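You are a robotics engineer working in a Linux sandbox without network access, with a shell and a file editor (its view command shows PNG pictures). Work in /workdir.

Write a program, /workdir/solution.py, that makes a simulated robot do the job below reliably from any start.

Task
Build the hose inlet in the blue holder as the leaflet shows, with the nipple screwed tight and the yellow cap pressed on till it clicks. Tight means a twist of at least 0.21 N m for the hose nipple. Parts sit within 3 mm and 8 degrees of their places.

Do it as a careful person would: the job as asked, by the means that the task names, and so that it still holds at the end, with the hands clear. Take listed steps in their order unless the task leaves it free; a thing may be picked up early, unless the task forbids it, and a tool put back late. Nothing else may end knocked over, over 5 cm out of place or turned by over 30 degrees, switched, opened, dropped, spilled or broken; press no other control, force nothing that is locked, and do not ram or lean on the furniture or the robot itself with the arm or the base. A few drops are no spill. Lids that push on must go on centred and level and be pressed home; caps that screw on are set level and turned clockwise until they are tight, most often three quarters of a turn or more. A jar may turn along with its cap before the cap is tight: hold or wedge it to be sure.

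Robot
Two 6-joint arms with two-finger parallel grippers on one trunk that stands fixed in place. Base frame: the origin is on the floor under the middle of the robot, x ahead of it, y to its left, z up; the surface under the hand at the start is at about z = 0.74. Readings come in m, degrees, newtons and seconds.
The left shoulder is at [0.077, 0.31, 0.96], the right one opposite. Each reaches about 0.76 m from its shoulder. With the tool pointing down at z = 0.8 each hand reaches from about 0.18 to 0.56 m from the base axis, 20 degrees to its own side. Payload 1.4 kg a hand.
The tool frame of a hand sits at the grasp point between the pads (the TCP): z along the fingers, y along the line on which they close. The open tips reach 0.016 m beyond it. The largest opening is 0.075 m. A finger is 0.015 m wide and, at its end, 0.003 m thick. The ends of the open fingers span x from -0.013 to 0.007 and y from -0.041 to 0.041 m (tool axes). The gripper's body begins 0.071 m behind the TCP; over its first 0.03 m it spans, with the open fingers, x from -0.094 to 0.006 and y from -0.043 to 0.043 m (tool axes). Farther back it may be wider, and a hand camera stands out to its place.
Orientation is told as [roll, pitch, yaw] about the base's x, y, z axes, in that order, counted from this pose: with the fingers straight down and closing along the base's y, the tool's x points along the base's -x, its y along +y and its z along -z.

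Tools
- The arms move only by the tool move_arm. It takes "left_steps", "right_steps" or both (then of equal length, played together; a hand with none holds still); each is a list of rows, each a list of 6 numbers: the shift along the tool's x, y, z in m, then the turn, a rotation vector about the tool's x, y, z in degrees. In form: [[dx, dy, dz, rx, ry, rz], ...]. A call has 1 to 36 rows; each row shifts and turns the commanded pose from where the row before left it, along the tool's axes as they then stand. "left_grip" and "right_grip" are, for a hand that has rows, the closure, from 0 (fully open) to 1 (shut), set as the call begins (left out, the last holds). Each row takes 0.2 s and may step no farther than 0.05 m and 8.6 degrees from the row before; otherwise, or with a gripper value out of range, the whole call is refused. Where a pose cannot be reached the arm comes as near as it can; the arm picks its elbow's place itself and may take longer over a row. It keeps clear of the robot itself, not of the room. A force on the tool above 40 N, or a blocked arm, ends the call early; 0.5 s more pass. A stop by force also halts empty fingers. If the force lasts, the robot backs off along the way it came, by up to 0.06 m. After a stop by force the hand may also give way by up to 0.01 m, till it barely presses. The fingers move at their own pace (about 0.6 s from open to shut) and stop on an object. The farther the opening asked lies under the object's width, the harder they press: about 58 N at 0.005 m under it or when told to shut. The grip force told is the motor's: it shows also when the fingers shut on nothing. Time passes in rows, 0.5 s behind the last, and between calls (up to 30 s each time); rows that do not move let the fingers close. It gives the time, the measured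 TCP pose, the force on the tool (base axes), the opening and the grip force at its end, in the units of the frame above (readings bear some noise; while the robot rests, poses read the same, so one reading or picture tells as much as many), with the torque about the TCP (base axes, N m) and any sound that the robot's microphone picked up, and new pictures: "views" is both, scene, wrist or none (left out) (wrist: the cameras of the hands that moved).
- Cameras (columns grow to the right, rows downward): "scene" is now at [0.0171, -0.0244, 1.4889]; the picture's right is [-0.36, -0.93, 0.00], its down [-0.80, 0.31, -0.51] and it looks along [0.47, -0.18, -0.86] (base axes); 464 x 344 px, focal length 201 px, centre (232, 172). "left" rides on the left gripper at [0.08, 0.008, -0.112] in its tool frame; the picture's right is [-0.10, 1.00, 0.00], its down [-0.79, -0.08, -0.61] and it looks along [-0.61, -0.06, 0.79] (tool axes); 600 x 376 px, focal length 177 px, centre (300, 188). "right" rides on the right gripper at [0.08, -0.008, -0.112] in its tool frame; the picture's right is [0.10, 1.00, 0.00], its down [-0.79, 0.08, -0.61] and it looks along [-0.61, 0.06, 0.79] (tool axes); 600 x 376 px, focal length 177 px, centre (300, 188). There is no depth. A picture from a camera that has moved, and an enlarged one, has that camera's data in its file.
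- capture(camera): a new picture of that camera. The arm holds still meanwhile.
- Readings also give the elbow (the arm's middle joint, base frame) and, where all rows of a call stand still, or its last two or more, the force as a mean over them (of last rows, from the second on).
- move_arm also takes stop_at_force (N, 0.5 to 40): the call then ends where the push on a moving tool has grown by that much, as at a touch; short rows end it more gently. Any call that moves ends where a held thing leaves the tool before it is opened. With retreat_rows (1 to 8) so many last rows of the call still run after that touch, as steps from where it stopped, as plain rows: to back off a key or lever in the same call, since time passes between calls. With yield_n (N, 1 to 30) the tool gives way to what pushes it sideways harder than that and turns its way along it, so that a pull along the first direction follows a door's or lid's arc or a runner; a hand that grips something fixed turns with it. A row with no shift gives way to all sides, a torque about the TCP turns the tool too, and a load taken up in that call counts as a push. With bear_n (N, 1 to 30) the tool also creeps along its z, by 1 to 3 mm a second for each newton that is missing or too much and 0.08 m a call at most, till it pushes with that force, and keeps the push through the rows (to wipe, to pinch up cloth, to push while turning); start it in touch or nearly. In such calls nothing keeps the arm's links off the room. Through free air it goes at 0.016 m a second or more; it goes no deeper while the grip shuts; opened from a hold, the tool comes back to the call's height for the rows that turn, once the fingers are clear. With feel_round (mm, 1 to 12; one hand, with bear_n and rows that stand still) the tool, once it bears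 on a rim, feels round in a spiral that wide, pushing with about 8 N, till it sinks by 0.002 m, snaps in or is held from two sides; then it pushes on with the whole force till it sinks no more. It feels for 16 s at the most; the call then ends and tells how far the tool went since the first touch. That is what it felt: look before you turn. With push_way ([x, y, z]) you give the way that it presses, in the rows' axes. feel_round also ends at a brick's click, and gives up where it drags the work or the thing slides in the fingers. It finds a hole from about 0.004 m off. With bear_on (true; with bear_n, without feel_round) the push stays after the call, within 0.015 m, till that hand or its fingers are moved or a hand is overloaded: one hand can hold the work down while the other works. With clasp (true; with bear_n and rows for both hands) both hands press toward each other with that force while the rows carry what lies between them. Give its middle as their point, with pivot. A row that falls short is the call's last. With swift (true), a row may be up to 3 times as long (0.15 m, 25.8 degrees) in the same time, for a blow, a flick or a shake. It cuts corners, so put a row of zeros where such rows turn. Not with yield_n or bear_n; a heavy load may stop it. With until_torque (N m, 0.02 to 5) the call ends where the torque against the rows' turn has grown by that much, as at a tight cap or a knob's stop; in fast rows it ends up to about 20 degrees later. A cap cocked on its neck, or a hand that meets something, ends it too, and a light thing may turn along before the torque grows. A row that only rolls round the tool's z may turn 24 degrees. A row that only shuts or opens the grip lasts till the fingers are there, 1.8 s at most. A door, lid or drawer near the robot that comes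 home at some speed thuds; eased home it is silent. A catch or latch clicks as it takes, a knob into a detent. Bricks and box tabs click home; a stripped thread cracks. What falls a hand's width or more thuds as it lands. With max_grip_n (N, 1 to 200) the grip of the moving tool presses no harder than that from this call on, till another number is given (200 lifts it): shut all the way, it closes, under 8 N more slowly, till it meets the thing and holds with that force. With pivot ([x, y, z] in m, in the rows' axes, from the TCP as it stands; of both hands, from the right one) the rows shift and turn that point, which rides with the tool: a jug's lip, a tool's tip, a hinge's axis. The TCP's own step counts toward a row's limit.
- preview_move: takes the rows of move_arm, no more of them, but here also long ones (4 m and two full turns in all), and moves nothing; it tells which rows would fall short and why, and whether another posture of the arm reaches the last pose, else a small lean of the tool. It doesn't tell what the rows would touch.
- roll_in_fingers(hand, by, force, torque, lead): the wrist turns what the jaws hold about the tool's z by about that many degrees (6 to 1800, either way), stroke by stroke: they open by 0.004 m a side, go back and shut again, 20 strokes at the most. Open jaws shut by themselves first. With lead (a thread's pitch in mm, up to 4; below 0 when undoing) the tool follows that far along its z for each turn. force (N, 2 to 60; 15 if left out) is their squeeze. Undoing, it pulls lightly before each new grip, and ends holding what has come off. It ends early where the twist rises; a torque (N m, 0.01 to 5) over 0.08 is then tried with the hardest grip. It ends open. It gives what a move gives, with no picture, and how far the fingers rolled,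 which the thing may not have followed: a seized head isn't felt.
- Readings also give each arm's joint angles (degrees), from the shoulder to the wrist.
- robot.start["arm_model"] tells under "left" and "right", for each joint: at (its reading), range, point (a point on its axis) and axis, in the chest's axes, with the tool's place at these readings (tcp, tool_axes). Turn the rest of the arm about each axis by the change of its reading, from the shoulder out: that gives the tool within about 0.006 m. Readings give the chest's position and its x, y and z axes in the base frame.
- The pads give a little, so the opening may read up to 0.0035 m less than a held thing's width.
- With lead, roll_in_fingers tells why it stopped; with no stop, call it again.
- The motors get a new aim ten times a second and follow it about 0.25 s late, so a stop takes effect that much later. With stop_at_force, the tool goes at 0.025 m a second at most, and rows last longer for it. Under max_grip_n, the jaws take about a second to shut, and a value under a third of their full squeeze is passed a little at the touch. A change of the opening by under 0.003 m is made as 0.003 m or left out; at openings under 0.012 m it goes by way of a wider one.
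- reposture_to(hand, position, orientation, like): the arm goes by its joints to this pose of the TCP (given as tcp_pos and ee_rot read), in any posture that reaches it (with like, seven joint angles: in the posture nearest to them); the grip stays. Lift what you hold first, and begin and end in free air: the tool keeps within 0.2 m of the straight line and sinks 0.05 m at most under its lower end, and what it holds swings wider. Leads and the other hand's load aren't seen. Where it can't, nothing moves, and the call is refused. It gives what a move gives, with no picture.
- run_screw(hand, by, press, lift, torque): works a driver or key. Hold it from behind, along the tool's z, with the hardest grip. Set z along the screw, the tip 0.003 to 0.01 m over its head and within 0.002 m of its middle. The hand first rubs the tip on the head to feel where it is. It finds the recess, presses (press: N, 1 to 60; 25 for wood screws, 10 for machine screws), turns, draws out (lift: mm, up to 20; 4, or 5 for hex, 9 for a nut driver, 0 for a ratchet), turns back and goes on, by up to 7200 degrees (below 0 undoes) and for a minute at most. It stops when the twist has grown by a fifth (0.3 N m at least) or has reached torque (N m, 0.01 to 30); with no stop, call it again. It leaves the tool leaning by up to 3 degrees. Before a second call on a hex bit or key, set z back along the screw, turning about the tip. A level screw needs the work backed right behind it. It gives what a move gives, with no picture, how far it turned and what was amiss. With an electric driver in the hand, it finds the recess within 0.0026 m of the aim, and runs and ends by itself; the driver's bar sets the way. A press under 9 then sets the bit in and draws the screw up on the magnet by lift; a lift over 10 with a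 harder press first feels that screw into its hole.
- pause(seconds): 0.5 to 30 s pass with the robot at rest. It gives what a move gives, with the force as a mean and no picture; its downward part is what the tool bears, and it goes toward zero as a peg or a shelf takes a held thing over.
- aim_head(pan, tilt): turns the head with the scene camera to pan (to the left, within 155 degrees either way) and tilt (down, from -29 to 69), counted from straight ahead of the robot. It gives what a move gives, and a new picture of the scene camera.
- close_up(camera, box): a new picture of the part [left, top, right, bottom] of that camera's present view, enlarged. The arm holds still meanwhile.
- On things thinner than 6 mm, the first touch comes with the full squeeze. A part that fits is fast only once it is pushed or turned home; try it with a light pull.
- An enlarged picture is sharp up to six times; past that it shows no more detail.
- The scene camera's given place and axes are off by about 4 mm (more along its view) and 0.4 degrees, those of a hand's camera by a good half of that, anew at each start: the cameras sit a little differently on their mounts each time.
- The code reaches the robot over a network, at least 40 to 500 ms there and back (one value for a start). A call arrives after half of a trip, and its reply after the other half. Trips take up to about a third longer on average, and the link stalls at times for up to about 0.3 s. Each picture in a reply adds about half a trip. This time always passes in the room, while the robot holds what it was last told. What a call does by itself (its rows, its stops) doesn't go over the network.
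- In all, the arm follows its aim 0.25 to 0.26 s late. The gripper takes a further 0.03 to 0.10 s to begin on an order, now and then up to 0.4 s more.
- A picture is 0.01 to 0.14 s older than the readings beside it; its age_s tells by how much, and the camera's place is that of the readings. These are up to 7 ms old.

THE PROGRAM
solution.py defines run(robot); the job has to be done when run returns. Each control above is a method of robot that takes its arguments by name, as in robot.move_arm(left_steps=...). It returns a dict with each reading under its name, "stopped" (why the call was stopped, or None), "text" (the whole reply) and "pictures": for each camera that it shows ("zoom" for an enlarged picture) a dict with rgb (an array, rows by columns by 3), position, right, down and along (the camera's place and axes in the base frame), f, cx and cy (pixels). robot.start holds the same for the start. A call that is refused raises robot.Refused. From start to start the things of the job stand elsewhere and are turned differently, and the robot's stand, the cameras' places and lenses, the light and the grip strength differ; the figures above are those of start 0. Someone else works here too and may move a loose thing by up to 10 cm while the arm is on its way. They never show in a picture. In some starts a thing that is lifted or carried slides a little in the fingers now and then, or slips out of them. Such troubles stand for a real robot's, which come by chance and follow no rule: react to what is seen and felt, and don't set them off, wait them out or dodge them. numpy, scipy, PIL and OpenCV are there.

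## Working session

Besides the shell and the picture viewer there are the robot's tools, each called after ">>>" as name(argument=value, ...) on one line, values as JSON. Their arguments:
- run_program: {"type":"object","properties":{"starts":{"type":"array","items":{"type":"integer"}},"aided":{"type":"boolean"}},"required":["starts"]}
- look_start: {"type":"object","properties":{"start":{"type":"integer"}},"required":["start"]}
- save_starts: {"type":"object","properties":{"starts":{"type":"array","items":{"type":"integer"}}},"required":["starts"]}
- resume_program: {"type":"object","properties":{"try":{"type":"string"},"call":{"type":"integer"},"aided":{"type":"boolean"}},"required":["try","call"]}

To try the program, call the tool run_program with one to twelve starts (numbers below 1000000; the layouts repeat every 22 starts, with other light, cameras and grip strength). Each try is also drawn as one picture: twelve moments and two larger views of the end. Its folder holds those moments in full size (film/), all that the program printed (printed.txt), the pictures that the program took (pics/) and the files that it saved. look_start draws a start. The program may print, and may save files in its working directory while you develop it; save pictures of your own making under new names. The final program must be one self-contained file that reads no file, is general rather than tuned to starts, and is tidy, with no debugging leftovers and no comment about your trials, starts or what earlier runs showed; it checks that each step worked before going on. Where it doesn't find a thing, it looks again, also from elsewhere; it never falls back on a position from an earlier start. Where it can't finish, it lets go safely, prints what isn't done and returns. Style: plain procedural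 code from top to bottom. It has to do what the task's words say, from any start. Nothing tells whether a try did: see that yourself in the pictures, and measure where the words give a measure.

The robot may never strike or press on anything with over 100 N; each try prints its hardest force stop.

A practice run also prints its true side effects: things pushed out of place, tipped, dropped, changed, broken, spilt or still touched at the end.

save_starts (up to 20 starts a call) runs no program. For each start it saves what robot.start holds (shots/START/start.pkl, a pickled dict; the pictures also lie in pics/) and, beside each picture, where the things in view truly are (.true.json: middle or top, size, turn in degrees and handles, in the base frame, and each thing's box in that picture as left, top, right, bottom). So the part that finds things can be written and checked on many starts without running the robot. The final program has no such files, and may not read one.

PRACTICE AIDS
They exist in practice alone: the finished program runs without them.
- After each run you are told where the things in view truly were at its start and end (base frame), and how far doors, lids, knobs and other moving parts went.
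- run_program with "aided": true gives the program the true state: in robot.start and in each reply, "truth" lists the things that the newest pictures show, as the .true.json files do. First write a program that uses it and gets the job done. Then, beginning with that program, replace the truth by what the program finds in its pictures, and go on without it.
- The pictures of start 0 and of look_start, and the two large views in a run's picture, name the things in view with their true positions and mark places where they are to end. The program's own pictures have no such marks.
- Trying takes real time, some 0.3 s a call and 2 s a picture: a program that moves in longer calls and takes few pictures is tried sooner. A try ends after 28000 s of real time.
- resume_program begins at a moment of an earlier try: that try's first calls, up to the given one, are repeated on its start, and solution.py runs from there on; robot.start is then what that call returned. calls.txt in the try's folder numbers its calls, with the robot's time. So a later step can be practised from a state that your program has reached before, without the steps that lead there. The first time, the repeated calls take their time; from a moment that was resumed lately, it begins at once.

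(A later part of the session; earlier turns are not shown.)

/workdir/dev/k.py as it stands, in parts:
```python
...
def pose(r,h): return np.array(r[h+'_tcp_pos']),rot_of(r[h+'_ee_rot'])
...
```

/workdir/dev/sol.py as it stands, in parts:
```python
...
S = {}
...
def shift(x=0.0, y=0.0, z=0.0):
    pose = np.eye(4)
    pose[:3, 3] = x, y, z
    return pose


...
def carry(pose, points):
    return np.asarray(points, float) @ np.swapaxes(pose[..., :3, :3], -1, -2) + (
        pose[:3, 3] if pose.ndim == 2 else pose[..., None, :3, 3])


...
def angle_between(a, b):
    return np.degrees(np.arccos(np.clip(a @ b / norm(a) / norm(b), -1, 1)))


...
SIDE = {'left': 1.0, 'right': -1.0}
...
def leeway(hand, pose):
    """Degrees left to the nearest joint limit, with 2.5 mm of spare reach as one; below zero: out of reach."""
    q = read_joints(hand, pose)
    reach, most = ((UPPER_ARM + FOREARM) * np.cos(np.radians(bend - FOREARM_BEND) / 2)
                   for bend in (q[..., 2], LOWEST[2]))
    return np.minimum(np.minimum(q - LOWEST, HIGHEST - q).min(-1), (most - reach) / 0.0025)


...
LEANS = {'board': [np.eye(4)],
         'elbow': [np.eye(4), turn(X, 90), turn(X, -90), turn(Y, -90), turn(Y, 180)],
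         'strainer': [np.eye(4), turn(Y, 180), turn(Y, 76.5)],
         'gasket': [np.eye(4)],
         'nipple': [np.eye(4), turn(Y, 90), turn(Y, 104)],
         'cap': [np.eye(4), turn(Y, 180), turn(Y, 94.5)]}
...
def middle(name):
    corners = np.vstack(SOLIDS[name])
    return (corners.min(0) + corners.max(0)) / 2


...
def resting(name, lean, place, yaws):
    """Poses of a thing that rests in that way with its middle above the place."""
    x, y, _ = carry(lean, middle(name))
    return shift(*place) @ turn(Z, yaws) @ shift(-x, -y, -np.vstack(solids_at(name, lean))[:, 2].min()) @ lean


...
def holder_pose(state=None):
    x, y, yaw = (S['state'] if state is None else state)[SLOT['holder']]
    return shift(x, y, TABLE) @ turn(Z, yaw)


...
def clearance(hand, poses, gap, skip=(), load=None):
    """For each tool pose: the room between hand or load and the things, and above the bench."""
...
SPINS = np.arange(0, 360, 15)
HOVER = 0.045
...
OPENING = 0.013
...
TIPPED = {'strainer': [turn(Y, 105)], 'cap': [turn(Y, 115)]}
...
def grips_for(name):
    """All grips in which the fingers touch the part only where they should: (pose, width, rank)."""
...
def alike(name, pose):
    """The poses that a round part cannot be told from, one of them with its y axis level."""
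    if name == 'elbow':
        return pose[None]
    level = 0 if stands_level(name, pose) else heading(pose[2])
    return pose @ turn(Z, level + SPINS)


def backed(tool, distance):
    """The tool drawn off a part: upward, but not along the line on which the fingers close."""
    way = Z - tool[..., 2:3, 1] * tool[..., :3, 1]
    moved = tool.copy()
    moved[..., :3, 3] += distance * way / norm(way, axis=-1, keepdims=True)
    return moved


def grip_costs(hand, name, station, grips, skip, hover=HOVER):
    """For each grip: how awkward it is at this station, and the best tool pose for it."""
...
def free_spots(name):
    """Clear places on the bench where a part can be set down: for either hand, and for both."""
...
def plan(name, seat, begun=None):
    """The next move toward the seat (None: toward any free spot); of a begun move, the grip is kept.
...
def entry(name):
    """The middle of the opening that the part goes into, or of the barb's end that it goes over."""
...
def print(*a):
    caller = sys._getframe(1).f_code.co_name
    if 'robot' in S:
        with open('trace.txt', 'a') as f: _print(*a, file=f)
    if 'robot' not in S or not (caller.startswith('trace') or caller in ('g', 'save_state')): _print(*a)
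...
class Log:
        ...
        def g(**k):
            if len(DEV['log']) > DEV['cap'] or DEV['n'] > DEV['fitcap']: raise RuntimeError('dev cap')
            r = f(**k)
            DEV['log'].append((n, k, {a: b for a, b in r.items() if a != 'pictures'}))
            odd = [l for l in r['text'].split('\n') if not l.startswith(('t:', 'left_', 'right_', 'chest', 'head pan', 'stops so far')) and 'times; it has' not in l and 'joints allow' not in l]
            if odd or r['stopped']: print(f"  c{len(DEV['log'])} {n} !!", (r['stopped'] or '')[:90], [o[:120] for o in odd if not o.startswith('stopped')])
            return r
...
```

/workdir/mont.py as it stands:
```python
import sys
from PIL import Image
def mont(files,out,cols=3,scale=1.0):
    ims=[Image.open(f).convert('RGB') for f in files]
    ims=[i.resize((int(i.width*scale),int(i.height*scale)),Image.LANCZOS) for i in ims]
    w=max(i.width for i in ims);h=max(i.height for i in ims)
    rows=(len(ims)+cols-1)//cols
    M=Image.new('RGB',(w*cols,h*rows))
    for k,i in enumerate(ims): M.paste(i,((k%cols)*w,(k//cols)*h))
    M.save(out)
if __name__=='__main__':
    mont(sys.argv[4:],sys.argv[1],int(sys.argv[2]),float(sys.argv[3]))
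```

```bash
cd /workdir; for n in 7 19 14; do echo "== $n"; grep -A14 "STATE 5" runs/054_start$n/trace.txt | cut -c1-150; echo ...; grep -A16 "STATE 1" runs/054_start$n/trace.txt | cut -c1-150; done; python mont.py /tmp/m.png 4 0.85 $(for n in 1 2 5 6 7 9 11 13 14 19; do echo runs/054_start$n/scattered.jpg; done)
```

```text
== 7
STATE 5 call 99
  [46] c100 board scene q=0.92 
  [47] c101 elbow scene q=0.89 
  [48] c101 cap scene q=0.98 
  [49] c102 strainer scene q=0.98 
  [50] c103 gasket scene q=0.87 
  [51] c103 nipple scene q=0.78 
  [52] c105 sought cap right q=0.99 
  [53] c106 sought cap right q=0.99 
  plan elbow cost 0.7 st 1/2 rank 0 slant 15 from [ 0.488 -0.125  0.785] tilt 15 to [ 0.498 -0.049  0.805] tilt 15
  [54] c109 elbow right q=0.85 [ 0.2 -0.8 -0.6 -0.3  0.1 -0.9]
  [55] c112 elbow right q=0.80 [-0.4  0.7 -0.1 -0.4  0.   0. ]
  c122 at grip: off [ 0.  -0.2 -0.7  0.4  0.1 -0.1] lead [-1.3 -0.2 -0.8 -0.1  0.2 -0.1] F [0.2, -0.4, 0.1] M [0.0, -0.03, 0.01] gap 0.0384 grip 0.1
  c123 gripped: off [-0.3 -0.1 -0.5  0.3  0.3 -0.2] lead [-1.  -0.3 -0.9 -0.1  0.1 -0. ] F [0.9, 0.3, 0.3] M [-0.01, 0.04, 0.0] gap 0.025 grip 29.3
  [56] c127 held elbow right q=0.83 [ 0.  -0.3 -0.2  0.2  0.5  0.1]
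...
STATE 1 call 495
Trying again: there is no way to take the cap
  [158] c499 board scene q=0.92 
  [159] c500 cap scene q=0.98 
  [160] c503 sought cap right q=0.99 
  [161] c504 sought cap right q=0.99 
Trying again: there is no way to take the cap
  [162] c508 board scene q=0.92 
  [163] c509 cap scene q=0.98 
  [164] c512 sought cap right q=0.99 
  [165] c513 sought cap right q=0.98 
Trying again: there is no way to take the cap
  [166] c517 board scene q=0.92 
  [167] c518 cap scene q=0.98 
  [168] c521 sought cap right q=0.99 
  [169] c522 sought cap right q=0.99 
Trying again: there is no way to take the cap
== 19
STATE 5 call 110
  [46] c111 board scene q=0.87 
  [47] c112 elbow scene q=0.84 
  [48] c113 strainer scene q=0.98 
  [49] c113 nipple scene q=0.82 
  [50] c114 gasket scene q=0.88 
  [51] c116 cap scene q=0.99 
  [52] c118 sought cap right q=0.99 
  [53] c119 sought cap right q=0.98 
  plan elbow cost 0.9 st 1/2 rank 0 slant 15 from [ 0.555 -0.446  0.784] tilt 15 to [ 0.454 -0.105  0.805] tilt 15
  [54] c122 elbow right q=0.95 [-0.8 -2.6  1.2 -0.3  0.1  0.1]
  [55] c125 elbow right q=0.91 [-0.9  0.3  1.8 -0.5  0.1  0.1]
  c128 at grip: off [ 0.  -0.1  0.3 -0.3  0.2  0.1] lead [-0.3 -1.1 -2.8  0.2  0.1 -0.2] F [-4.7, 2.2, 0.9] M [-0.01, 0.01, 0.01] gap 0.0379 grip 0.1
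  c129 gripped: off [-0.3 -0.8 -0.7 -0.1  0.2  0. ] lead [ 0.  -0.4 -1.8 -0.1  0.1 -0.1] F [0.4, 0.8, 0.1] M [0.03, 0.01, -0.01] gap 0.0247 grip 25.9
  [56] c133 held elbow right q=0.99 [ 0.1 -0.2 -0.1  0.4  0.1  0.7]
...
STATE 1 call 499
Trying again: there is no way to take the cap
  [153] c502 board scene q=0.93 
  [154] c503 cap scene q=0.99 
  [155] c505 sought cap right q=0.99 
  [156] c506 sought cap right q=0.98 
Trying again: there is no way to take the cap
  [157] c509 board scene q=0.79 
  [158] c510 cap scene q=0.99 
  [159] c512 sought cap right q=0.99 
  [160] c513 sought cap right q=0.99 
Trying again: there is no way to take the cap
  [161] c516 board scene q=0.84 
  [162] c517 cap scene q=0.99 
  [163] c519 sought cap right q=0.99 
  [164] c520 sought cap right q=0.99 
Trying again: there is no way to take the cap
== 14
STATE 5 call 123
  [55] c124 board scene q=0.82 
  [56] c125 elbow scene q=0.94 
  [57] c126 strainer scene q=0.97 
  [58] c127 gasket scene q=0.90 
  [59] c128 nipple scene q=0.77 
  [60] c128 cap scene q=0.96 
  [61] c130 sought nipple left q=0.81 
  [62] c131 sought nipple left q=0.69 
  [63] c133 sought nipple left q=0.81 
  [64] c134 sought nipple left q=0.75 
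  [65] c135 sought nipple left q=0.76 
  plan nipple cost 2.2 st 33/76 rank 1 slant -90 from [0.451 0.122 0.757] tilt 28 to [ 0.303 -0.02   0.763] tilt 0
  [66] c138 nipple left q=0.80 [-0.6  0.9  0.2  0.3  1.  -1.1]
  [67] c141 nipple left q=0.82 [-0.5 -0.  -0.7 -0.4  0.9 -0.3]
...
STATE 1 call 573
Trying again: there is no way to take the cap
  [177] c576 board scene q=0.83 
  [178] c577 cap scene q=0.96 
  [179] c580 sought cap right q=0.95 
  [180] c581 sought cap right q=0.95 
  plan cap cost 1.6 st 1/2 rank 0 slant 20 from [ 0.442 -0.021  0.768] tilt 12 to [0.448 0.047 0.853] tilt 20
  [181] c584 cap right q=1.00 [-0.4  0.6 -0.1  0.5 -4.1  7.9]
  [182] c588 cap right q=1.00 [-1.   1.  -1.1  0.1 -0.7  1.5]
  c593 at grip: off [ 0.5 -0.2 -1.   0.4 -0.1 -0.1] lead [-1.   0.4 -1.3 -0.1  0.5  0.1] F [1.3, 0.1, -0.1] M [-0.01, 0.03, -0.02] gap 0.0316 grip 0.2
  c594 gripped: off [-0.1  0.1 -2.   0.5  0.  -0. ] lead [-0.4  0.1 -0.3 -0.1  0.3 -0. ] F [0.4, 1.4, -1.0] M [0.01, 0.03, 0.01] gap 0.0183 grip 9.8
  [183] c598 held cap right q=1.00 [-0.7 -0.1 -0.1  0.  -0.4 -0.4]
  [184] c600 held cap right q=1.00 [-0.1  0.   0.1  0.  -0.3 -0.3]
  [185] c601 holder right q=0.97 [ 0.3  0.1  0.6  0.  -0.2  0.1]
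  [186] c602 held cap right q=1.00 [-0.  -0.   0.  -0.  -0.1 -0.3]
  [187] c603 inlet right q=0.96 [ 0.2 -0.2 -0.   0.  -0.  -2.4]
  [188] c606 holder right q=0.97 [ 0.3  0.1 -0.4  0.   0.  -0. ]
```

View /tmp/m.png

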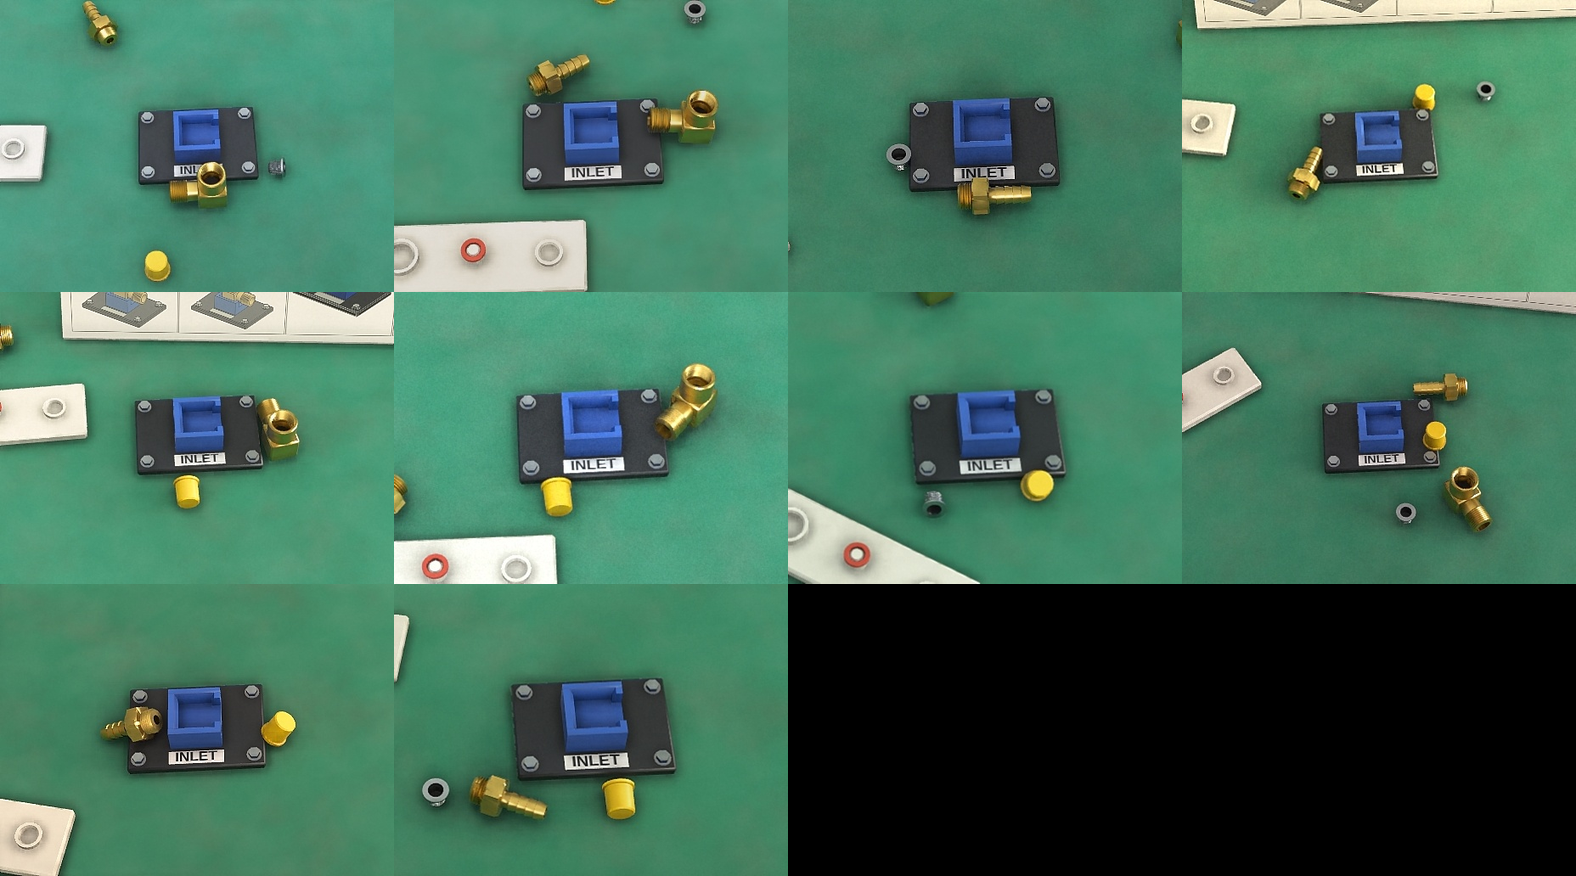

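```bash
cd /workdir && cat > dev/exp40.py <<'EOF'
import sys; sys.path.insert(0,'dev')
from sol import *
for run in ('054_start7','054_start19'):
    S.clear(); S.update(pickle.load(open(f'runs/{run}/state_1.pkl','rb'))); S['failed']=[]
    name='cap'; pose=S['things'][name]; print(pose.round(3), carry(inv(holder_pose()),carry(pose,middle(name))))
    grips=grips_for(name); station=alike(name,pose)
    for hand in SIDE:
        tools = station[:, None] @ np.array([grip[0] for grip in grips])
        ok=(abs(tools[..., 2, 1]) < 0.65) & (tools[..., 2, 2] < -0.5)
        I,J=np.nonzero(ok); T=tools[ok]
        lw=leeway(hand,T); lw2=np.minimum(leeway(hand,shift(z=HOVER)@T),leeway(hand,backed(T,HOVER)))
        rows=[]
        for t,j,a,b in zip(T,J,lw,lw2):
            if a>0:
                w=grips[j][1]; r,h=clearance(hand,t[None],w+OPENING,[name]); r2=[clearance(hand,backed(t[None],x),w+OPENING,[name])[0][0] for x in (0.02,HOVER)]
                rows.append((min(r[0],h[0],*r2),grips[j][2],round(float(np.degrees(np.arctan2(-grips[j][0][2,0],-grips[j][0][2,2])))),round(angle_between(t[:3,2],-Z)),round(a,1),round(b,1),round(r[0]*1e3,1),round(h[0]*1e3,1),(np.array(r2)*1e3).round(1)))
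        rows.sort(key=lambda r:-r[0])
        print(hand,len(T),len(rows))
        for r in rows[:7]: print('   ',*r[1:])
EOF
python dev/exp40.py
```

```text
[[ 0.032  0.039 -0.999  0.45 ]
 [-0.017 -0.999 -0.039 -0.037]
 [-0.999  0.018 -0.031  0.752]
 [ 0.     0.     0.     1.   ]] [-0.012 -0.062  0.011]
left 324 99
    2 -60 32 33.0 30.6 9.2 6.2 [20.1 27.9]
    1 -60 32 36.2 33.8 9.4 5.8 [11.5 35. ]
    2 -55 37 38.8 36.6 10.2 5.7 [16.8 23.8]
    2 -50 42 44.2 42.4 10.6 5.3 [12.4 12.4]
    2 -45 47 47.0 47.0 9.2 4.9 [9.2 9.2]
    3 0 15 16.4 13.7 4.7 7.9 [12.3 23.5]
    3 0 30 34.1 31.5 3.9 6.8 [15.4 23.4]
right 324 135
    2 -60 32 54.6 56.9 9.2 6.2 [20.1 27.9]
    1 -60 32 51.6 53.9 9.4 5.8 [11.5 35. ]
    2 -55 37 49.4 51.4 10.2 5.7 [16.8 23.8]
    2 -50 42 44.6 46.2 10.6 5.3 [12.4 12.4]
    3 0 30 0.0 -2.0 4.9 6.9 [18.5 24.4]
    2 -45 47 40.2 41.4 9.2 4.9 [9.2 9.2]
    3 0 15 6.1 4.2 4.6 7.9 [18.5 24.6]
[[ 0.018 -0.004 -1.     0.402]
 [-0.02  -1.     0.004 -0.114]
 [-1.     0.02  -0.018  0.751]
 [ 0.     0.     0.     1.   ]] [ 0.013 -0.061  0.011]
left 316 172
    2 75 16 0.1 0.1 11.4 7.5 [18.6 28.6]
    2 60 31 1.6 1.6 7.4 5.9 [7.4 7.4]
    0 75 16 0.8 0.8 11.4 5.6 [11.4 33.4]
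    1 75 16 1.5 1.5 5.6 7.3 [10.1 35. ]
    2 55 36 1.6 1.6 4.8 4.9 [4.8 5.5]
    3 0 15 10.7 8.0 3.1 7.8 [ 8.3 16.5]
    1 75 22 4.0 1.3 5.7 2.9 [ 5.8 23.2]
right 316 136
    3 0 15 37.1 29.9 3.8 7.9 [10.9 15.7]
    3 0 1 50.7 42.6 3.8 9.1 [ 9.2 19.5]
    3 0 15 6.6 6.5 3.8 7.9 [15.  23.1]
    3 0 30 12.2 12.2 3.8 6.8 [17.  22.7]
    3 0 15 49.4 52.0 3.7 7.8 [ 9.8 21.8]
    3 0 30 20.7 14.6 3.7 6.8 [10.8 18.6]
    3 0 30 41.4 43.7 2.7 6.8 [13.8 21.8]
```

```bash
cd /workdir && cat > dev/exp41.py <<'EOF'
import sys; sys.path.insert(0,'dev')
from sol import *
import sol
for run in ('054_start7',):
    S.clear(); S.update(pickle.load(open(f'runs/{run}/state_1.pkl','rb'))); S['failed']=[]
    name='cap'; pose=S['things'][name]
    grips=grips_for(name); lab=[(g[2],round(float(np.degrees(np.arctan2(-g[0][2,0],-g[0][2,2]))))) for g in grips]
    print(lab)
    def show(tag,p,skip=[name]):
        for hand in SIDE:
            c,t=grip_costs(hand,name,alike(name,p),grips,skip)
            if np.isfinite(c).any(): print('  ',tag,hand,' '.join(f'{l[0]}/{l[1]}:{x:.0f}' for l,x in zip(lab,c) if np.isfinite(x)))
    show('now',pose)
    show('seat',entry(name)@shift(z=-0.015),[name]+list(S['built']))
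    spots=free_spots(name); print(np.array(spots))
    show('upright',resting(name,LEANS[name][0],spots[0],SPINS[:1])[0])
    for lean in (LEANS[name][2],TIPPED[name][0]):
        for yaw,p in zip(SPINS[::4],resting(name,lean,spots[0],SPINS[::4])): show(f'lean {angle_between(lean[:3,2],Z):.0f} yaw {yaw}',p)
    try: plan(name,entry(name)@shift(z=-0.015))
    except Trouble as t: print(t)
EOF
python dev/exp41.py
```

```text
[(0, -150), (0, -135), (0, -120), (0, -105), (0, -90), (0, -75), (0, -60), (0, -55), (0, -50), (0, -45), (0, -40), (0, -35), (0, -30), (0, -25), (0, -20), (0, -15), (0, -10), (0, -5), (0, 0), (0, 5), (0, 10), (0, 15), (0, 20), (0, 25), (0, 30), (0, 35), (0, 40), (0, 45), (0, 50), (0, 55), (0, 60), (0, 75), (0, 90), (0, 105), (0, 120), (0, 135), (0, 150), (0, 165), (1, -180), (1, -165), (1, -90), (1, -75), (1, -60), (1, -55), (1, -50), (1, -45), (1, -40), (1, -35), (1, -30), (1, -25), (1, -20), (1, -15), (1, -10), (1, -5), (1, 0), (1, 5), (1, 10), (1, 15), (1, 20), (1, 25), (1, 30), (1, 35), (1, 40), (1, 45), (1, 50), (1, 55), (1, 60), (1, 75), (1, 90), (1, 105), (1, 120), (1, 165), (2, -180), (2, -165), (2, -150), (2, -135), (2, -120), (2, -105), (2, -90), (2, -75), (2, -60), (2, -55), (2, -50), (2, -45), (2, -40), (2, -35), (2, -30), (2, -25), (2, -20), (2, -15), (2, -10), (2, -5), (2, 0), (2, 5), (2, 10), (2, 15), (2, 20), (2, 25), (2, 30), (2, 35), (2, 40), (2, 45), (2, 50), (2, 55), (2, 60), (2, 75), (2, 90), (2, 105), (2, 120), (2, 135), (2, 150), (2, 165), (3, 0), (3, 0)]
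   now left 0/-60:1 0/-55:2 0/-50:4 0/-45:17 1/-90:3 1/-75:13 1/-60:1 1/-55:3 1/-50:16 2/-90:16 2/-75:14 2/-60:2 2/-55:2 2/-50:2 2/-45:3 3/0:3
   now right 0/-60:1 0/-55:2 0/-50:4 0/-45:17 1/-75:15 1/-60:1 1/-55:3 1/-50:16 2/-75:15 2/-60:2 2/-55:2 2/-50:2 2/-45:3 3/0:3 3/0:5
   seat left 0/-60:3 0/-55:3 0/-50:3 0/-45:3 0/30:1 0/35:1 0/40:1 0/45:1 0/50:2 0/55:2 1/-60:3 1/-55:3 1/-50:3 1/-45:3 1/30:1 1/35:1 1/40:1 1/45:1 1/50:2 1/55:2 2/-60:4 2/-55:4 2/-50:3 2/-45:3 2/-40:3 2/30:2 2/35:2 2/40:2 2/45:2 2/50:2 2/55:3
   seat right 0/-60:3 0/-55:2 0/-50:2 0/-45:2 0/-40:1 0/-35:1 0/-30:1 0/-25:1 0/-20:1 0/-15:1 0/-10:1 0/-5:1 0/0:1 0/15:1 0/20:0 0/25:0 0/30:1 0/35:1 0/40:1 0/45:1 0/50:2 0/55:2 1/-60:3 1/-55:2 1/-50:2 1/-45:2 1/-40:1 1/-35:1 1/-30:1 1/-25:1 1/-20:1 1/-15:1 1/-10:1 1/-5:1 1/0:1 1/15:1 1/20:1 1/25:1 1/30:1 1/35:1 1/40:1 1/45:1 1/50:2 1/55:2 2/-60:3 2/-55:3 2/-50:3 2/-45:2 2/-40:2 2/-35:2 2/-30:2 2/-25:1 2/-20:1 2/-15:1 2/-10:1 2/-5:1 2/0:2 2/5:2 2/15:1 2/20:1 2/25:1 2/30:1 2/35:2 2/40:2 2/45:2 2/50:2 2/55:3
[[ 0.36 -0.18  0.74]
 [ 0.36  0.    0.74]
 [ 0.36  0.18  0.74]]
   upright left 0/-35:4 0/-30:2 0/-25:2 0/-20:2 0/25:1 0/30:1 0/35:1 0/40:1 0/45:1 0/50:2 1/-35:3 1/-30:2 1/-25:2 1/-20:2 1/25:1 1/30:1 1/35:1 1/40:1 1/45:1 1/50:2 2/-30:15 2/-25:12 2/-20:13 2/25:12 2/30:12 2/35:12 2/40:12 2/45:12
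   upright right 0/-40:1 0/-35:1 0/-30:1 0/-25:0 0/-20:0 0/-15:0 0/-10:0 0/-5:0 0/0:0 0/5:0 0/10:0 0/15:0 0/20:0 0/25:0 0/30:1 0/35:1 0/40:1 0/45:1 0/50:2 1/-40:1 1/-35:1 1/-30:1 1/-25:1 1/-20:0 1/-15:0 1/-10:0 1/-5:0 1/0:0 1/5:0 1/10:0 1/15:0 1/20:0 1/25:1 1/30:1 1/35:1 1/40:1 1/45:2 1/50:2 2/-35:12 2/-30:11 2/-25:11 2/-20:11 2/-15:11 2/-10:11 2/-5:11 2/0:11 2/5:11 2/10:11 2/15:11 2/20:11 2/25:11 2/30:11 2/35:12 2/40:12 2/45:12
   lean 94 yaw 0 left 0/105:12 1/90:13 1/105:2 1/120:3 2/90:3 2/105:2 2/120:3 3/0:3
   lean 94 yaw 0 right 0/60:1 0/75:0 0/90:0 0/105:0 0/120:2 1/60:2 1/75:0 1/90:0 1/105:0 1/120:2 2/60:2 2/75:1 2/90:1 2/105:1 2/120:2 3/0:2 3/0:2
   lean 94 yaw 60 left 0/-75:11 0/-60:13 0/-55:2 0/-50:3 0/60:13 0/75:2 1/-75:1 1/-60:3 1/-55:2 1/-50:3 1/-45:27 1/60:13 1/75:2 2/-75:2 2/-60:2 2/-55:3 2/-50:3 2/-45:14 2/60:4 2/75:3
   lean 94 yaw 60 right 0/60:13 0/75:1 0/90:0 0/105:0 0/120:1 0/135:3 1/60:13 1/75:1 1/90:0 1/105:0 1/120:1 2/60:4 2/75:2 2/90:1 2/105:1 2/120:2 2/135:14 3/0:2
   lean 94 yaw 120 left 0/-60:2 0/-55:3 0/-50:15 0/-45:17 1/-60:3 1/-55:12 1/-50:12 1/-45:13 2/-60:2 2/-55:2 2/-50:3 2/-45:4
   lean 94 yaw 120 right 0/-120:0 0/-105:0 0/-90:0 0/-75:0 0/-60:2 0/-55:4 0/-50:16 0/-45:18 0/55:4 0/60:3 0/75:1 0/90:0 0/105:0 0/120:1 1/-90:0 1/-75:1 1/-60:3 1/-55:12 1/-50:13 1/-45:14 1/55:28 1/60:12 1/75:1 1/90:0 1/105:0 1/120:1 2/-135:12 2/-120:1 2/-105:1 2/-90:1 2/-75:1 2/-60:2 2/-55:3 2/-50:3 2/-45:4 2/55:4 2/60:2 2/75:2 2/90:1 2/105:1 2/120:2 2/135:14 3/0:2
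   lean 94 yaw 180 left 0/-75:11 1/-90:12 1/-75:1 2/-90:13 2/-75:2 3/0:3
   lean 94 yaw 180 right 0/-120:1 0/-105:0 0/-90:0 0/-75:0 1/-90:0 1/-75:1 2/-120:1 2/-105:1 2/-90:1 2/-75:1 3/0:2 3/0:2
   lean 94 yaw 240 left 0/-120:2 0/-105:2 0/105:12 0/135:2 1/105:2 1/120:1 2/-120:2 2/-105:2 2/105:2 2/120:2 2/135:3
   lean 94 yaw 240 right 0/-120:1 0/-105:0 0/-90:0 0/-75:0 0/-60:2 0/-55:4 0/-50:16 0/-45:18 1/-90:0 1/-75:1 1/-60:3 1/-55:12 1/-50:12 1/-45:14 2/-120:2 2/-105:1 2/-90:1 2/-75:1 2/-60:2 2/-55:3 2/-50:4 2/-45:5 3/0:2
   lean 94 yaw 300 left 0/120:1 0/135:2 1/120:1 2/120:2 2/135:13
   lean 94 yaw 300 right 0/-120:1 0/-105:0 0/-90:0 0/-75:1 0/-60:2 0/55:1 0/60:1 0/75:0 0/90:0 0/105:0 0/120:1 0/135:2 1/-90:0 1/-75:1 1/-60:2 1/-55:13 1/55:11 1/60:1 1/75:0 1/90:0 1/105:0 1/120:1 2/-120:3 2/-105:1 2/-90:1 2/-75:1 2/-60:3 2/-55:13 2/-50:24 2/55:2 2/60:2 2/75:1 2/90:1 2/105:1 2/120:2 2/135:14 3/0:2
   lean 115 yaw 0 left 0/-120:16 0/105:13 0/120:12 0/135:11 1/105:3 1/120:2 2/-120:3 2/-105:3 2/-90:31 2/105:3 2/120:3 2/135:2 3/0:15
   lean 115 yaw 0 right 0/90:1 0/105:0 0/120:0 0/135:0 1/90:1 1/105:0 1/120:0 2/90:1 2/105:1 2/120:1 2/135:1 3/0:4 3/0:3
   lean 115 yaw 60 left 0/-105:2 0/-90:11 0/-75:2 0/90:2 1/-90:1 1/-75:2 1/90:2 2/-105:3 2/-90:2 2/-75:2 2/90:2 3/0:4
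   lean 115 yaw 60 right 0/90:1 0/105:0 0/120:0 0/135:0 0/150:2 0/165:5 1/90:1 1/105:0 1/120:0 1/165:16 2/90:2 2/105:1 2/120:1 2/135:1 2/150:6 3/0:4 3/0:4
   lean 115 yaw 120 left 0/-90:1 0/-75:4 1/-90:1 1/-75:2 2/-90:2 2/-75:2 3/0:3 3/0:4
   lean 115 yaw 120 right 0/-150:1 0/-135:0 0/-120:0 0/-105:0 0/-90:1 0/-75:4 0/75:4 0/90:1 0/105:0 0/120:0 0/135:0 0/150:2 0/165:13 1/-90:1 1/-75:2 1/75:27 1/90:1 1/105:1 1/120:0 1/165:3 2/-150:2 2/-135:1 2/-120:1 2/-105:1 2/-90:1 2/-75:3 2/75:4 2/90:2 2/105:1 2/120:1 2/135:1 2/150:2 2/165:4 3/0:3
   lean 115 yaw 180 left 0/-105:2 0/-90:14 1/-90:3 2/-120:16 2/-105:3 2/-90:2 3/0:4
   lean 115 yaw 180 right 0/-150:1 0/-135:0 0/-120:0 0/-105:0 0/-90:2 1/-90:1 1/120:15 2/-135:1 2/-120:1 2/-105:1 2/-90:1 2/105:8 2/120:5 3/0:4 3/0:5
   lean 115 yaw 240 left 0/-150:2 0/-135:1 0/-120:1 0/-105:2 0/135:11 0/150:11 2/-150:4 2/-135:2 2/-120:2 2/-105:3 2/120:3 2/135:2 2/150:2 2/165:17
   lean 115 yaw 240 right 0/-135:2 0/-120:0 0/-105:0 0/-90:1 0/-75:4 0/90:13 0/105:13 0/120:23 1/-90:1 1/-75:2 1/90:3 1/105:3 1/120:14 2/-150:20 2/-135:3 2/-120:1 2/-105:1 2/-90:1 2/-75:2 2/90:4 2/105:4 3/0:3
   lean 115 yaw 300 left 0/150:1 0/165:4 1/165:4 2/135:2 2/150:4 2/165:20
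   lean 115 yaw 300 right 0/-150:2 0/-135:1 0/-120:0 0/-105:0 0/-90:1 0/-75:13 0/75:1 0/90:0 0/105:0 0/120:0 0/135:0 0/150:2 0/165:5 1/-90:1 1/-75:13 1/75:11 1/90:1 1/105:0 1/120:0 1/165:16 2/-135:4 2/-120:1 2/-105:1 2/-90:2 2/-75:3 2/75:2 2/90:1 2/105:1 2/120:1 2/135:1 2/150:5 3/0:3
there is no way to take the cap
```

```bash
cd /workdir; wc -l src/*.py; cat src/70_planning.py; cat src/30_shapes.py
```

```text
   94 src/10_geometry.py
   50 src/20_kinematics.py
  109 src/30_shapes.py
  211 src/40_vision.py
  185 src/50_calibration.py
  147 src/55_finding.py
   57 src/58_clearance.py
  228 src/60_motion.py
  158 src/70_planning.py
  242 src/75_handling.py
  360 src/80_assembly.py
  133 src/85_fastening.py
   35 src/90_main.py
 2009 total
# ---------------------------------------------------------------- choosing grips
# A grip is the tool's pose in the part's frame. A station is a pose of the part, given as all the
# poses that amount to the same. Where no grip suits both ends, the part is set down on the way.

SPINS = np.arange(0, 360, 15)
HOVER = 0.045
ACROSS, ENDWISE = [np.eye(4)], [turn(X, 90), turn(X, -90)]
# Where a part may be taken, best first: (height on its axis, width, whether with the very tips, turns of the hand).
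HOLDS = {'elbow': [(36, 25, False, turn(Z, SPINS)), (12, 26, False, turn(Z, SPINS[::12])),
                   (13, 20, False, shift(0.03) @ turn(Y, 90) @ turn(Z, SPINS[::2]))],
         'strainer': [(13.2, 18, True, ACROSS), (4, 12.4, False, ACROSS), (4, 12.4, True, ACROSS),
                      (6.85, 13.7, True, ENDWISE)],
         'gasket': [(1.2, 18, True, ACROSS)],
         'nipple': [(35, 12.7, False, ACROSS), (42, 12.7, False, ACROSS), (39, 12.7, True, ACROSS),
                    (16, 30, False, ACROSS), (26, 52, False, ENDWISE), (3, 19.2, False, ACROSS)],
         'cap': [(14, 19, False, ACROSS), (14, 19, True, ACROSS), (1, 21.8, True, ACROSS),
                 (10.5, 21, True, ENDWISE)]}
SLANTS = np.r_[-180:-60:15, -60:60:5, 60:180:15]
OPENING = 0.013
# The middle of the pads, and the edge of the finger tips that presses, in the tool's frame.
PAD, TIP = (-0.0015, 0, 0.01), (0.004, 0, 0.016)
# A flat part is pinched with the finger tips on what it lies on.
SCRAPE = {'gasket': 0.003}
# Leans from which a part that is let go falls onto its side.
TIPPED = {'strainer': [turn(Y, 105)], 'cap': [turn(Y, 115)]}


def grip_pose(height, shallow, slant, way):
    pad = (0.0009 + 0.0027 * np.tanh(wrapped(slant, 180) / 12), 0, 0.0132) if shallow else PAD
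    return shift(z=height / 1000) @ way @ hand_pose((0, 0, 0), 0, slant) @ shift(*-np.array(pad))


def grips_for(name):
    """All grips in which the fingers touch the part only where they should: (pose, width, rank)."""
    grips = []
    for rank, (height, width, shallow, ways) in enumerate(HOLDS[name]):
        points = np.array([finger_balls(width / 1000 + more)[:, :3] for more in (0.003, OPENING)])
        for slant in [0] if ways is ENDWISE else SLANTS:
            for pose in (grip_pose(height, shallow, slant, way) for way in ways):
                if (distance_to(name, np.eye(4), carry(pose, points)).min(1) > (0.001, 0.0035)).all():
                    grips.append((pose, width / 1000, rank))
    return grips


def alike(name, pose):
    """The poses that a round part cannot be told from, one of them with its y axis level."""
    if name == 'elbow':
        return pose[None]
    level = 0 if stands_level(name, pose) else heading(pose[2])
    return pose @ turn(Z, level + SPINS)


def backed(tool, distance):
    """The tool drawn off a part: upward, but not along the line on which the fingers close."""
    way = Z - tool[..., 2:3, 1] * tool[..., :3, 1]
    moved = tool.copy()
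    moved[..., :3, 3] += distance * way / norm(way, axis=-1, keepdims=True)
    return moved


def grip_costs(hand, name, station, grips, skip, hover=HOVER):
    """For each grip: how awkward it is at this station, and the best tool pose for it."""
    tools = station[:, None] @ np.array([grip[0] for grip in grips])
    widths = np.broadcast_to([grip[1] for grip in grips], tools.shape[:2])
    cost = np.full(tools.shape[:2], np.inf)
    usable = (abs(tools[..., 2, 1]) < 0.65) & (tools[..., 2, 2] < -0.5)
    usable[usable] = leeway(hand, tools[usable]) > 2.5
    usable[usable] = np.minimum(leeway(hand, shift(z=hover) @ tools[usable]),
                                leeway(hand, backed(tools[usable], hover))) > 2
    for width in np.unique(widths[usable]):
        chosen = usable & (widths == width)
        poses = tools[chosen]
        room, height = clearance(hand, shift(z=SCRAPE.get(name, 0)) @ poses, width + OPENING, skip)
        for above in (0.02, hover):
            room = np.minimum(room, clearance(hand, backed(poses, above), width + OPENING, skip)[0])
        tilt = np.degrees(np.arccos(np.clip(-poses[:, 2, 2], -1, 1)))
        spare = leeway(hand, poses)
        awkward = ((tilt / 40) ** 2 + 6 * poses[:, 2, 1] ** 2 + 4 * np.exp(-room / 0.004) + 3 * np.exp(-spare / 7)
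                   + 10 * (room < 0.001) + 10 * (spare < 4) + 10 * (height < 0))
        for other, pose in S['failed']:
            awkward += 3 * (other == hand) * (norm((poses - pose)[:, :3] * [1, 1, 1, 20], axis=(1, 2)) < 0.5)
        cost[chosen] = np.where(np.minimum(room, height) > -0.002, awkward, np.inf)
    best = cost.argmin(0), np.arange(len(grips))
    return cost[best] + [0.2 * grip[2] ** 2 for grip in grips], tools[best]


def free_spots(name):
    """Clear places on the bench where a part can be set down: for either hand, and for both."""
    grid = np.array([(x, y, TABLE) for x in np.arange(0.32, 0.49, 0.02) for y in np.arange(-0.4, 0.41, 0.02)])
    room = np.min([distance_to(other, pose, grid + 0.005 * Z) for other, pose in everything().items()
                   if other != name], 0)
    return [grid[np.argmin(norm(grid[:, :2] - (0.37, y), axis=1) - 5 * np.minimum(room, 0.085))]
            for y in (-0.18, 0, 0.18)]


def seat_cost(name, grip):
    """Parts go in best from a hand that is nearly upright, and must be held by their upper end."""
    pose, _, rank = grip
    slant = np.degrees(np.arctan2(-pose[2, 0], -pose[2, 2]))
    if rank > (name == 'nipple') or abs(slant - 8) > (35 if HOLDS[name][0][2] else 45):
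        return np.inf
    return ((slant - 10) / 22) ** 2


def plan(name, seat, begun=None):
    """The next move toward the seat (None: toward any free spot); of a begun move, the grip is kept.

    A move tells the hand, the grip, the tool's pose at the part and the station that the part goes to.
    """
    grips = grips_for(name)
    if begun:
        grip = inv(S['held'][begun['hand']][1])
        grips.append((grip if name == 'elbow' else turn(Z, 90 - heading(grip[:3, 1])) @ grip,
                      begun['width'], begun['rank']))
    now = begun['tool'] @ inv(begun['grip']) if begun else S['things'][name]
    stations = [alike(name, now)] + ([] if seat is None else [alike(name, seat)])
    for spot in free_spots(name):
        for lean in LEANS[name] + TIPPED.get(name, []) if now[2, 2] < 0.9 else LEANS[name][:1]:
            if lean[2, 2] > now[2, 2] - 0.5 and (lean[2, 2] > -0.9 or name == 'elbow'):
                yaws = SPINS[::2] if name == 'elbow' or lean[2, 2] < 0.9 else SPINS[:1]
                stations += [alike(name, pose) for pose in resting(name, lean, spot, yaws)]
    costs, tools = [], []
    for index, station in enumerate(stations):
        seated = index == 1 and seat is not None
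        skip = [name] + list(S['built']) * seated
        results = [grip_costs(hand, name, station, grips, skip, HOVER - 0.01 * seated) for hand in SIDE]
        costs.append(np.concatenate([result[0] for result in results]))
        tools.append(np.concatenate([result[1] for result in results]))
        if begun and index == 0:
            costs[0] = np.array([0 if hand == begun['hand'] and grip is grips[-1] else np.inf
                                 for hand in SIDE for grip in grips])
        if seated:
            costs[1] += [seat_cost(name, grip) for grip in grips] * 2
            if (costs[0] + costs[1]).min() < 3:
                break
    costs = np.array(costs)
    to_go = np.zeros(len(costs)) if seat is None else np.where(np.arange(len(costs)) == 1, 0, np.inf)
    to_go[0] = np.inf
    for _ in range(3):
        onward = (costs + to_go[:, None]).min(0)
        to_go[1:] = np.minimum(to_go, 3 + (costs + onward).min(1))[1:]
    total = costs[0] + costs + to_go[:, None]
    if np.isinf(total.min()):
        raise Trouble('there is no way to take the ' + name)
    station, choice = np.unravel_index(total.argmin(), total.shape)
    grip, width, rank = grips[choice % len(grips)]
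    trace_plan(name, total.min(), len(costs), station, grip, rank, tools[0][choice], tools[station][choice])
    return {'hand': list(SIDE)[choice // len(grips)], 'grip': grip, 'width': width, 'rank': rank,
            'tool': now @ grip if begun else tools[0][choice], 'target': tools[station][choice] @ inv(grip),
            'seated': bool(station == 1 and seat is not None)}


def feasible(hand, name, tool, skip):
    """Whether the hand can still get to this pose and away from it."""
    room, height = clearance(hand, shift(z=SCRAPE.get(name, 0)) @ tool[None], S['width'] + OPENING, skip)
    return min(leeway(hand, tool), leeway(hand, backed(tool, 0.02))) > 2 and min(room[0], height[0]) > -0.003


# ---------------------------------------------------------------- shapes
# A solid is convex and given by its corners. A shape is a list of patches:
# (colour, solids whose common outline shows that colour, solids that may hide it).
# A part's frame lies in the middle of its foot, with z up as the part sits in the inlet.

def turned(*profile, sides=36):
    angles = np.radians(np.arange(sides) * 360 / sides + 30)
    return np.vstack([np.c_[r * np.cos(angles), r * np.sin(angles), np.full(sides, z)]
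                      for r, z in profile]) / 1000


def block(x, y, z, bevel=0.0):
    low, high = np.array([x, y, z], float).T
    signs = np.array([[i, j, k] for i in (-1, 1) for j in (-1, 1) for k in (-1, 1)])
    halves = [(high - low) / 2 - bevel * (1 - axis) for axis in np.eye(3)[:3 if bevel else 1]]
    return np.vstack([(low + high) / 2 + signs * half for half in halves]) / 1000


def finger_solids(gap):
    """Both fingers in the tool's frame."""
    solids = []
    for side in (-1, 1):
        rings = [np.array([[x, side * (y + 500 * gap), z] for x, y in (
            (front, inner), (front, outer), (back, inner), (back, inner + 1.5))]) / 1000
            for z, back, front, inner, outer in FINGER]
        solids += [np.vstack(pair) for pair in zip(rings, rings[1:])]
    return solids


# Sections of a finger: z, x of its back and its front, y of its inner and its outer face.
FINGER = np.array([(14.7, -4.1, 5.9, 0.0, 2.78), (10.7, -10.0, 5.9, 0.05, 3.57),
                   (-11.55, -28.6, 5.75, 0.66, 7.61), (-26.3, -42.0, 6.1, 1.76, 13.32),
                   (-51.3, -61.2, 6.0, 2.06, 23.95), (-71.0, -90.0, 6.0, 2.5, 27.0)])
GRIPPER_BODY = block((-94, 8), (-55, 55), (-110, -64))

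NEST = block((-20.63, 20.63), (-20.63, 20.63), (8, 32.08))
BOLT_PLACES = [np.array([x, y, 0]) / 1000 for x in (-46, 46) for y in (-29, 29)]
BOLTS = [turned((4.6, 8.9), (4.6, 12.3), sides=6) + place for place in BOLT_PLACES]
ALONG_OUTLET = shift(z=0.013) @ turn(Y, 90)

SOLIDS = {
    'holder': [block((-54.91, 54.91), (-37.84, 37.84), (0, 8))] + BOLTS
    + [carry(turn(Z, side), block((14, 20.63), (-20.63, 20.63), (8, 32.08))) for side in (0, 90, 180, 270)],
    'leaflet': [np.array([[x, y, z] for x in (-210, 210) for y, z in ((0, 0), (150, 265), (193, 0))]) / 1000],
    'board': [block((-82.5, 82.5), (-28, 28), (0, 10), 1), turned((6.5, 10), (6.5, 20))]
    + [turned((13.5, 10), (13.5, 14.5)) + [x, 0, 0] for x in (-0.055, 0.055)],
    'elbow': [block((-13, 13), (-13, 13), (0, 24), 1.5), turned((12.48, 23), (12.48, 41.05), (11.53, 42)),
              carry(ALONG_OUTLET, turned((9.17, 12), (9.17, 22))),
              carry(ALONG_OUTLET, turned((9.1, 21.6), (10.07, 22.6), (10.07, 37.4)))],
    'strainer': [turned((4.4, 0), (6.15, 2.1), (6.15, 12.7)), turned((9, 12.7), (9, 13.7))],
    'gasket': [turned((9, 0), (9, 2.4))],
    'nipple': [turned((7.65, 0), (9.57, 1.9), (9.57, 11)),
               np.vstack([turned((15, 11.7), (15, 20.8), sides=6), turned((12.95, 10.5), (12.95, 22), sides=24)]),
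               turned((6.33, 21), (6.33, 46.5), (5.2, 52))],
    'cap': [turned((10.9, 0), (10.9, 2.1)), turned((9.58, 2.1), (9.36, 20), (8.35, 21))]}

SHAPES = {
    'holder': [('grey', [block((-54.91, 54.91), (-37.84, 37.84), (4.76, 8), 1.53)], [NEST] + BOLTS),
               ('blue', [NEST], []),
               ('light', [block((-22.15, 22.15), (-34.63, -23.37), (8.35, 8.36))], [NEST])]
    + [('light', [turned((6.02, 8.89), sides=24) + place], [NEST, bolt]) for place, bolt in zip(BOLT_PLACES, BOLTS)],
    'leaflet': [('white', [SOLIDS['leaflet'][0][[0, 1, 3, 4]]], [])],
    'board': [('white', SOLIDS['board'][:1], [])],
    'elbow': [('yellow', SOLIDS['elbow'], [])],
    'strainer': [('grey', SOLIDS['strainer'], []), ('dark', [turned((5.27, 13.7))], []),
                 ('any', [turned((9, 13.7))], [])],
    'gasket': [('red', SOLIDS['gasket'], [])],
    'nipple': [('yellow', SOLIDS['nipple'], [])],
    'cap': [('yellow', SOLIDS['cap'], [])]}

# The ways in which a thing can rest on a level surface; the first is upright.
LEANS = {'board': [np.eye(4)],
         'elbow': [np.eye(4), turn(X, 90), turn(X, -90), turn(Y, -90), turn(Y, 180)],
         'strainer': [np.eye(4), turn(Y, 180), turn(Y, 76.5)],
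         'gasket': [np.eye(4)],
         'nipple': [np.eye(4), turn(Y, 90), turn(Y, 104)],
         'cap': [np.eye(4), turn(Y, 180), turn(Y, 94.5)]}


def tumbled(name):
    """The leans of a part that has come to rest against something."""
    if name == 'elbow':
        return [turn(Y, tilt) @ turn(Z, roll) for tilt in range(18, 180, 18)
                for roll in np.linspace(0, 360, int(18 * np.sin(np.radians(tilt))) + 1, endpoint=False)]
    return [turn(Y, tilt) for tilt in range(15, 91 if name == 'gasket' else 180, 15)]


def middle(name):
    corners = np.vstack(SOLIDS[name])
    return (corners.min(0) + corners.max(0)) / 2


def solids_at(name, pose):
    return [carry(pose, solid) for solid in SOLIDS[name]]


def resting(name, lean, place, yaws):
    """Poses of a thing that rests in that way with its middle above the place."""
    x, y, _ = carry(lean, middle(name))
    return shift(*place) @ turn(Z, yaws) @ shift(-x, -y, -np.vstack(solids_at(name, lean))[:, 2].min()) @ lean


def yaws_of(name, lean, step=15):
    """The turns about the vertical that can be told apart."""
    if name in ('elbow', 'board') or abs(lean[2, 2]) < 0.999:
        return np.arange(0, 180 if name == 'board' else 360, step)
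    return np.arange(0, 60 if name == 'nipple' else 1, step)
```

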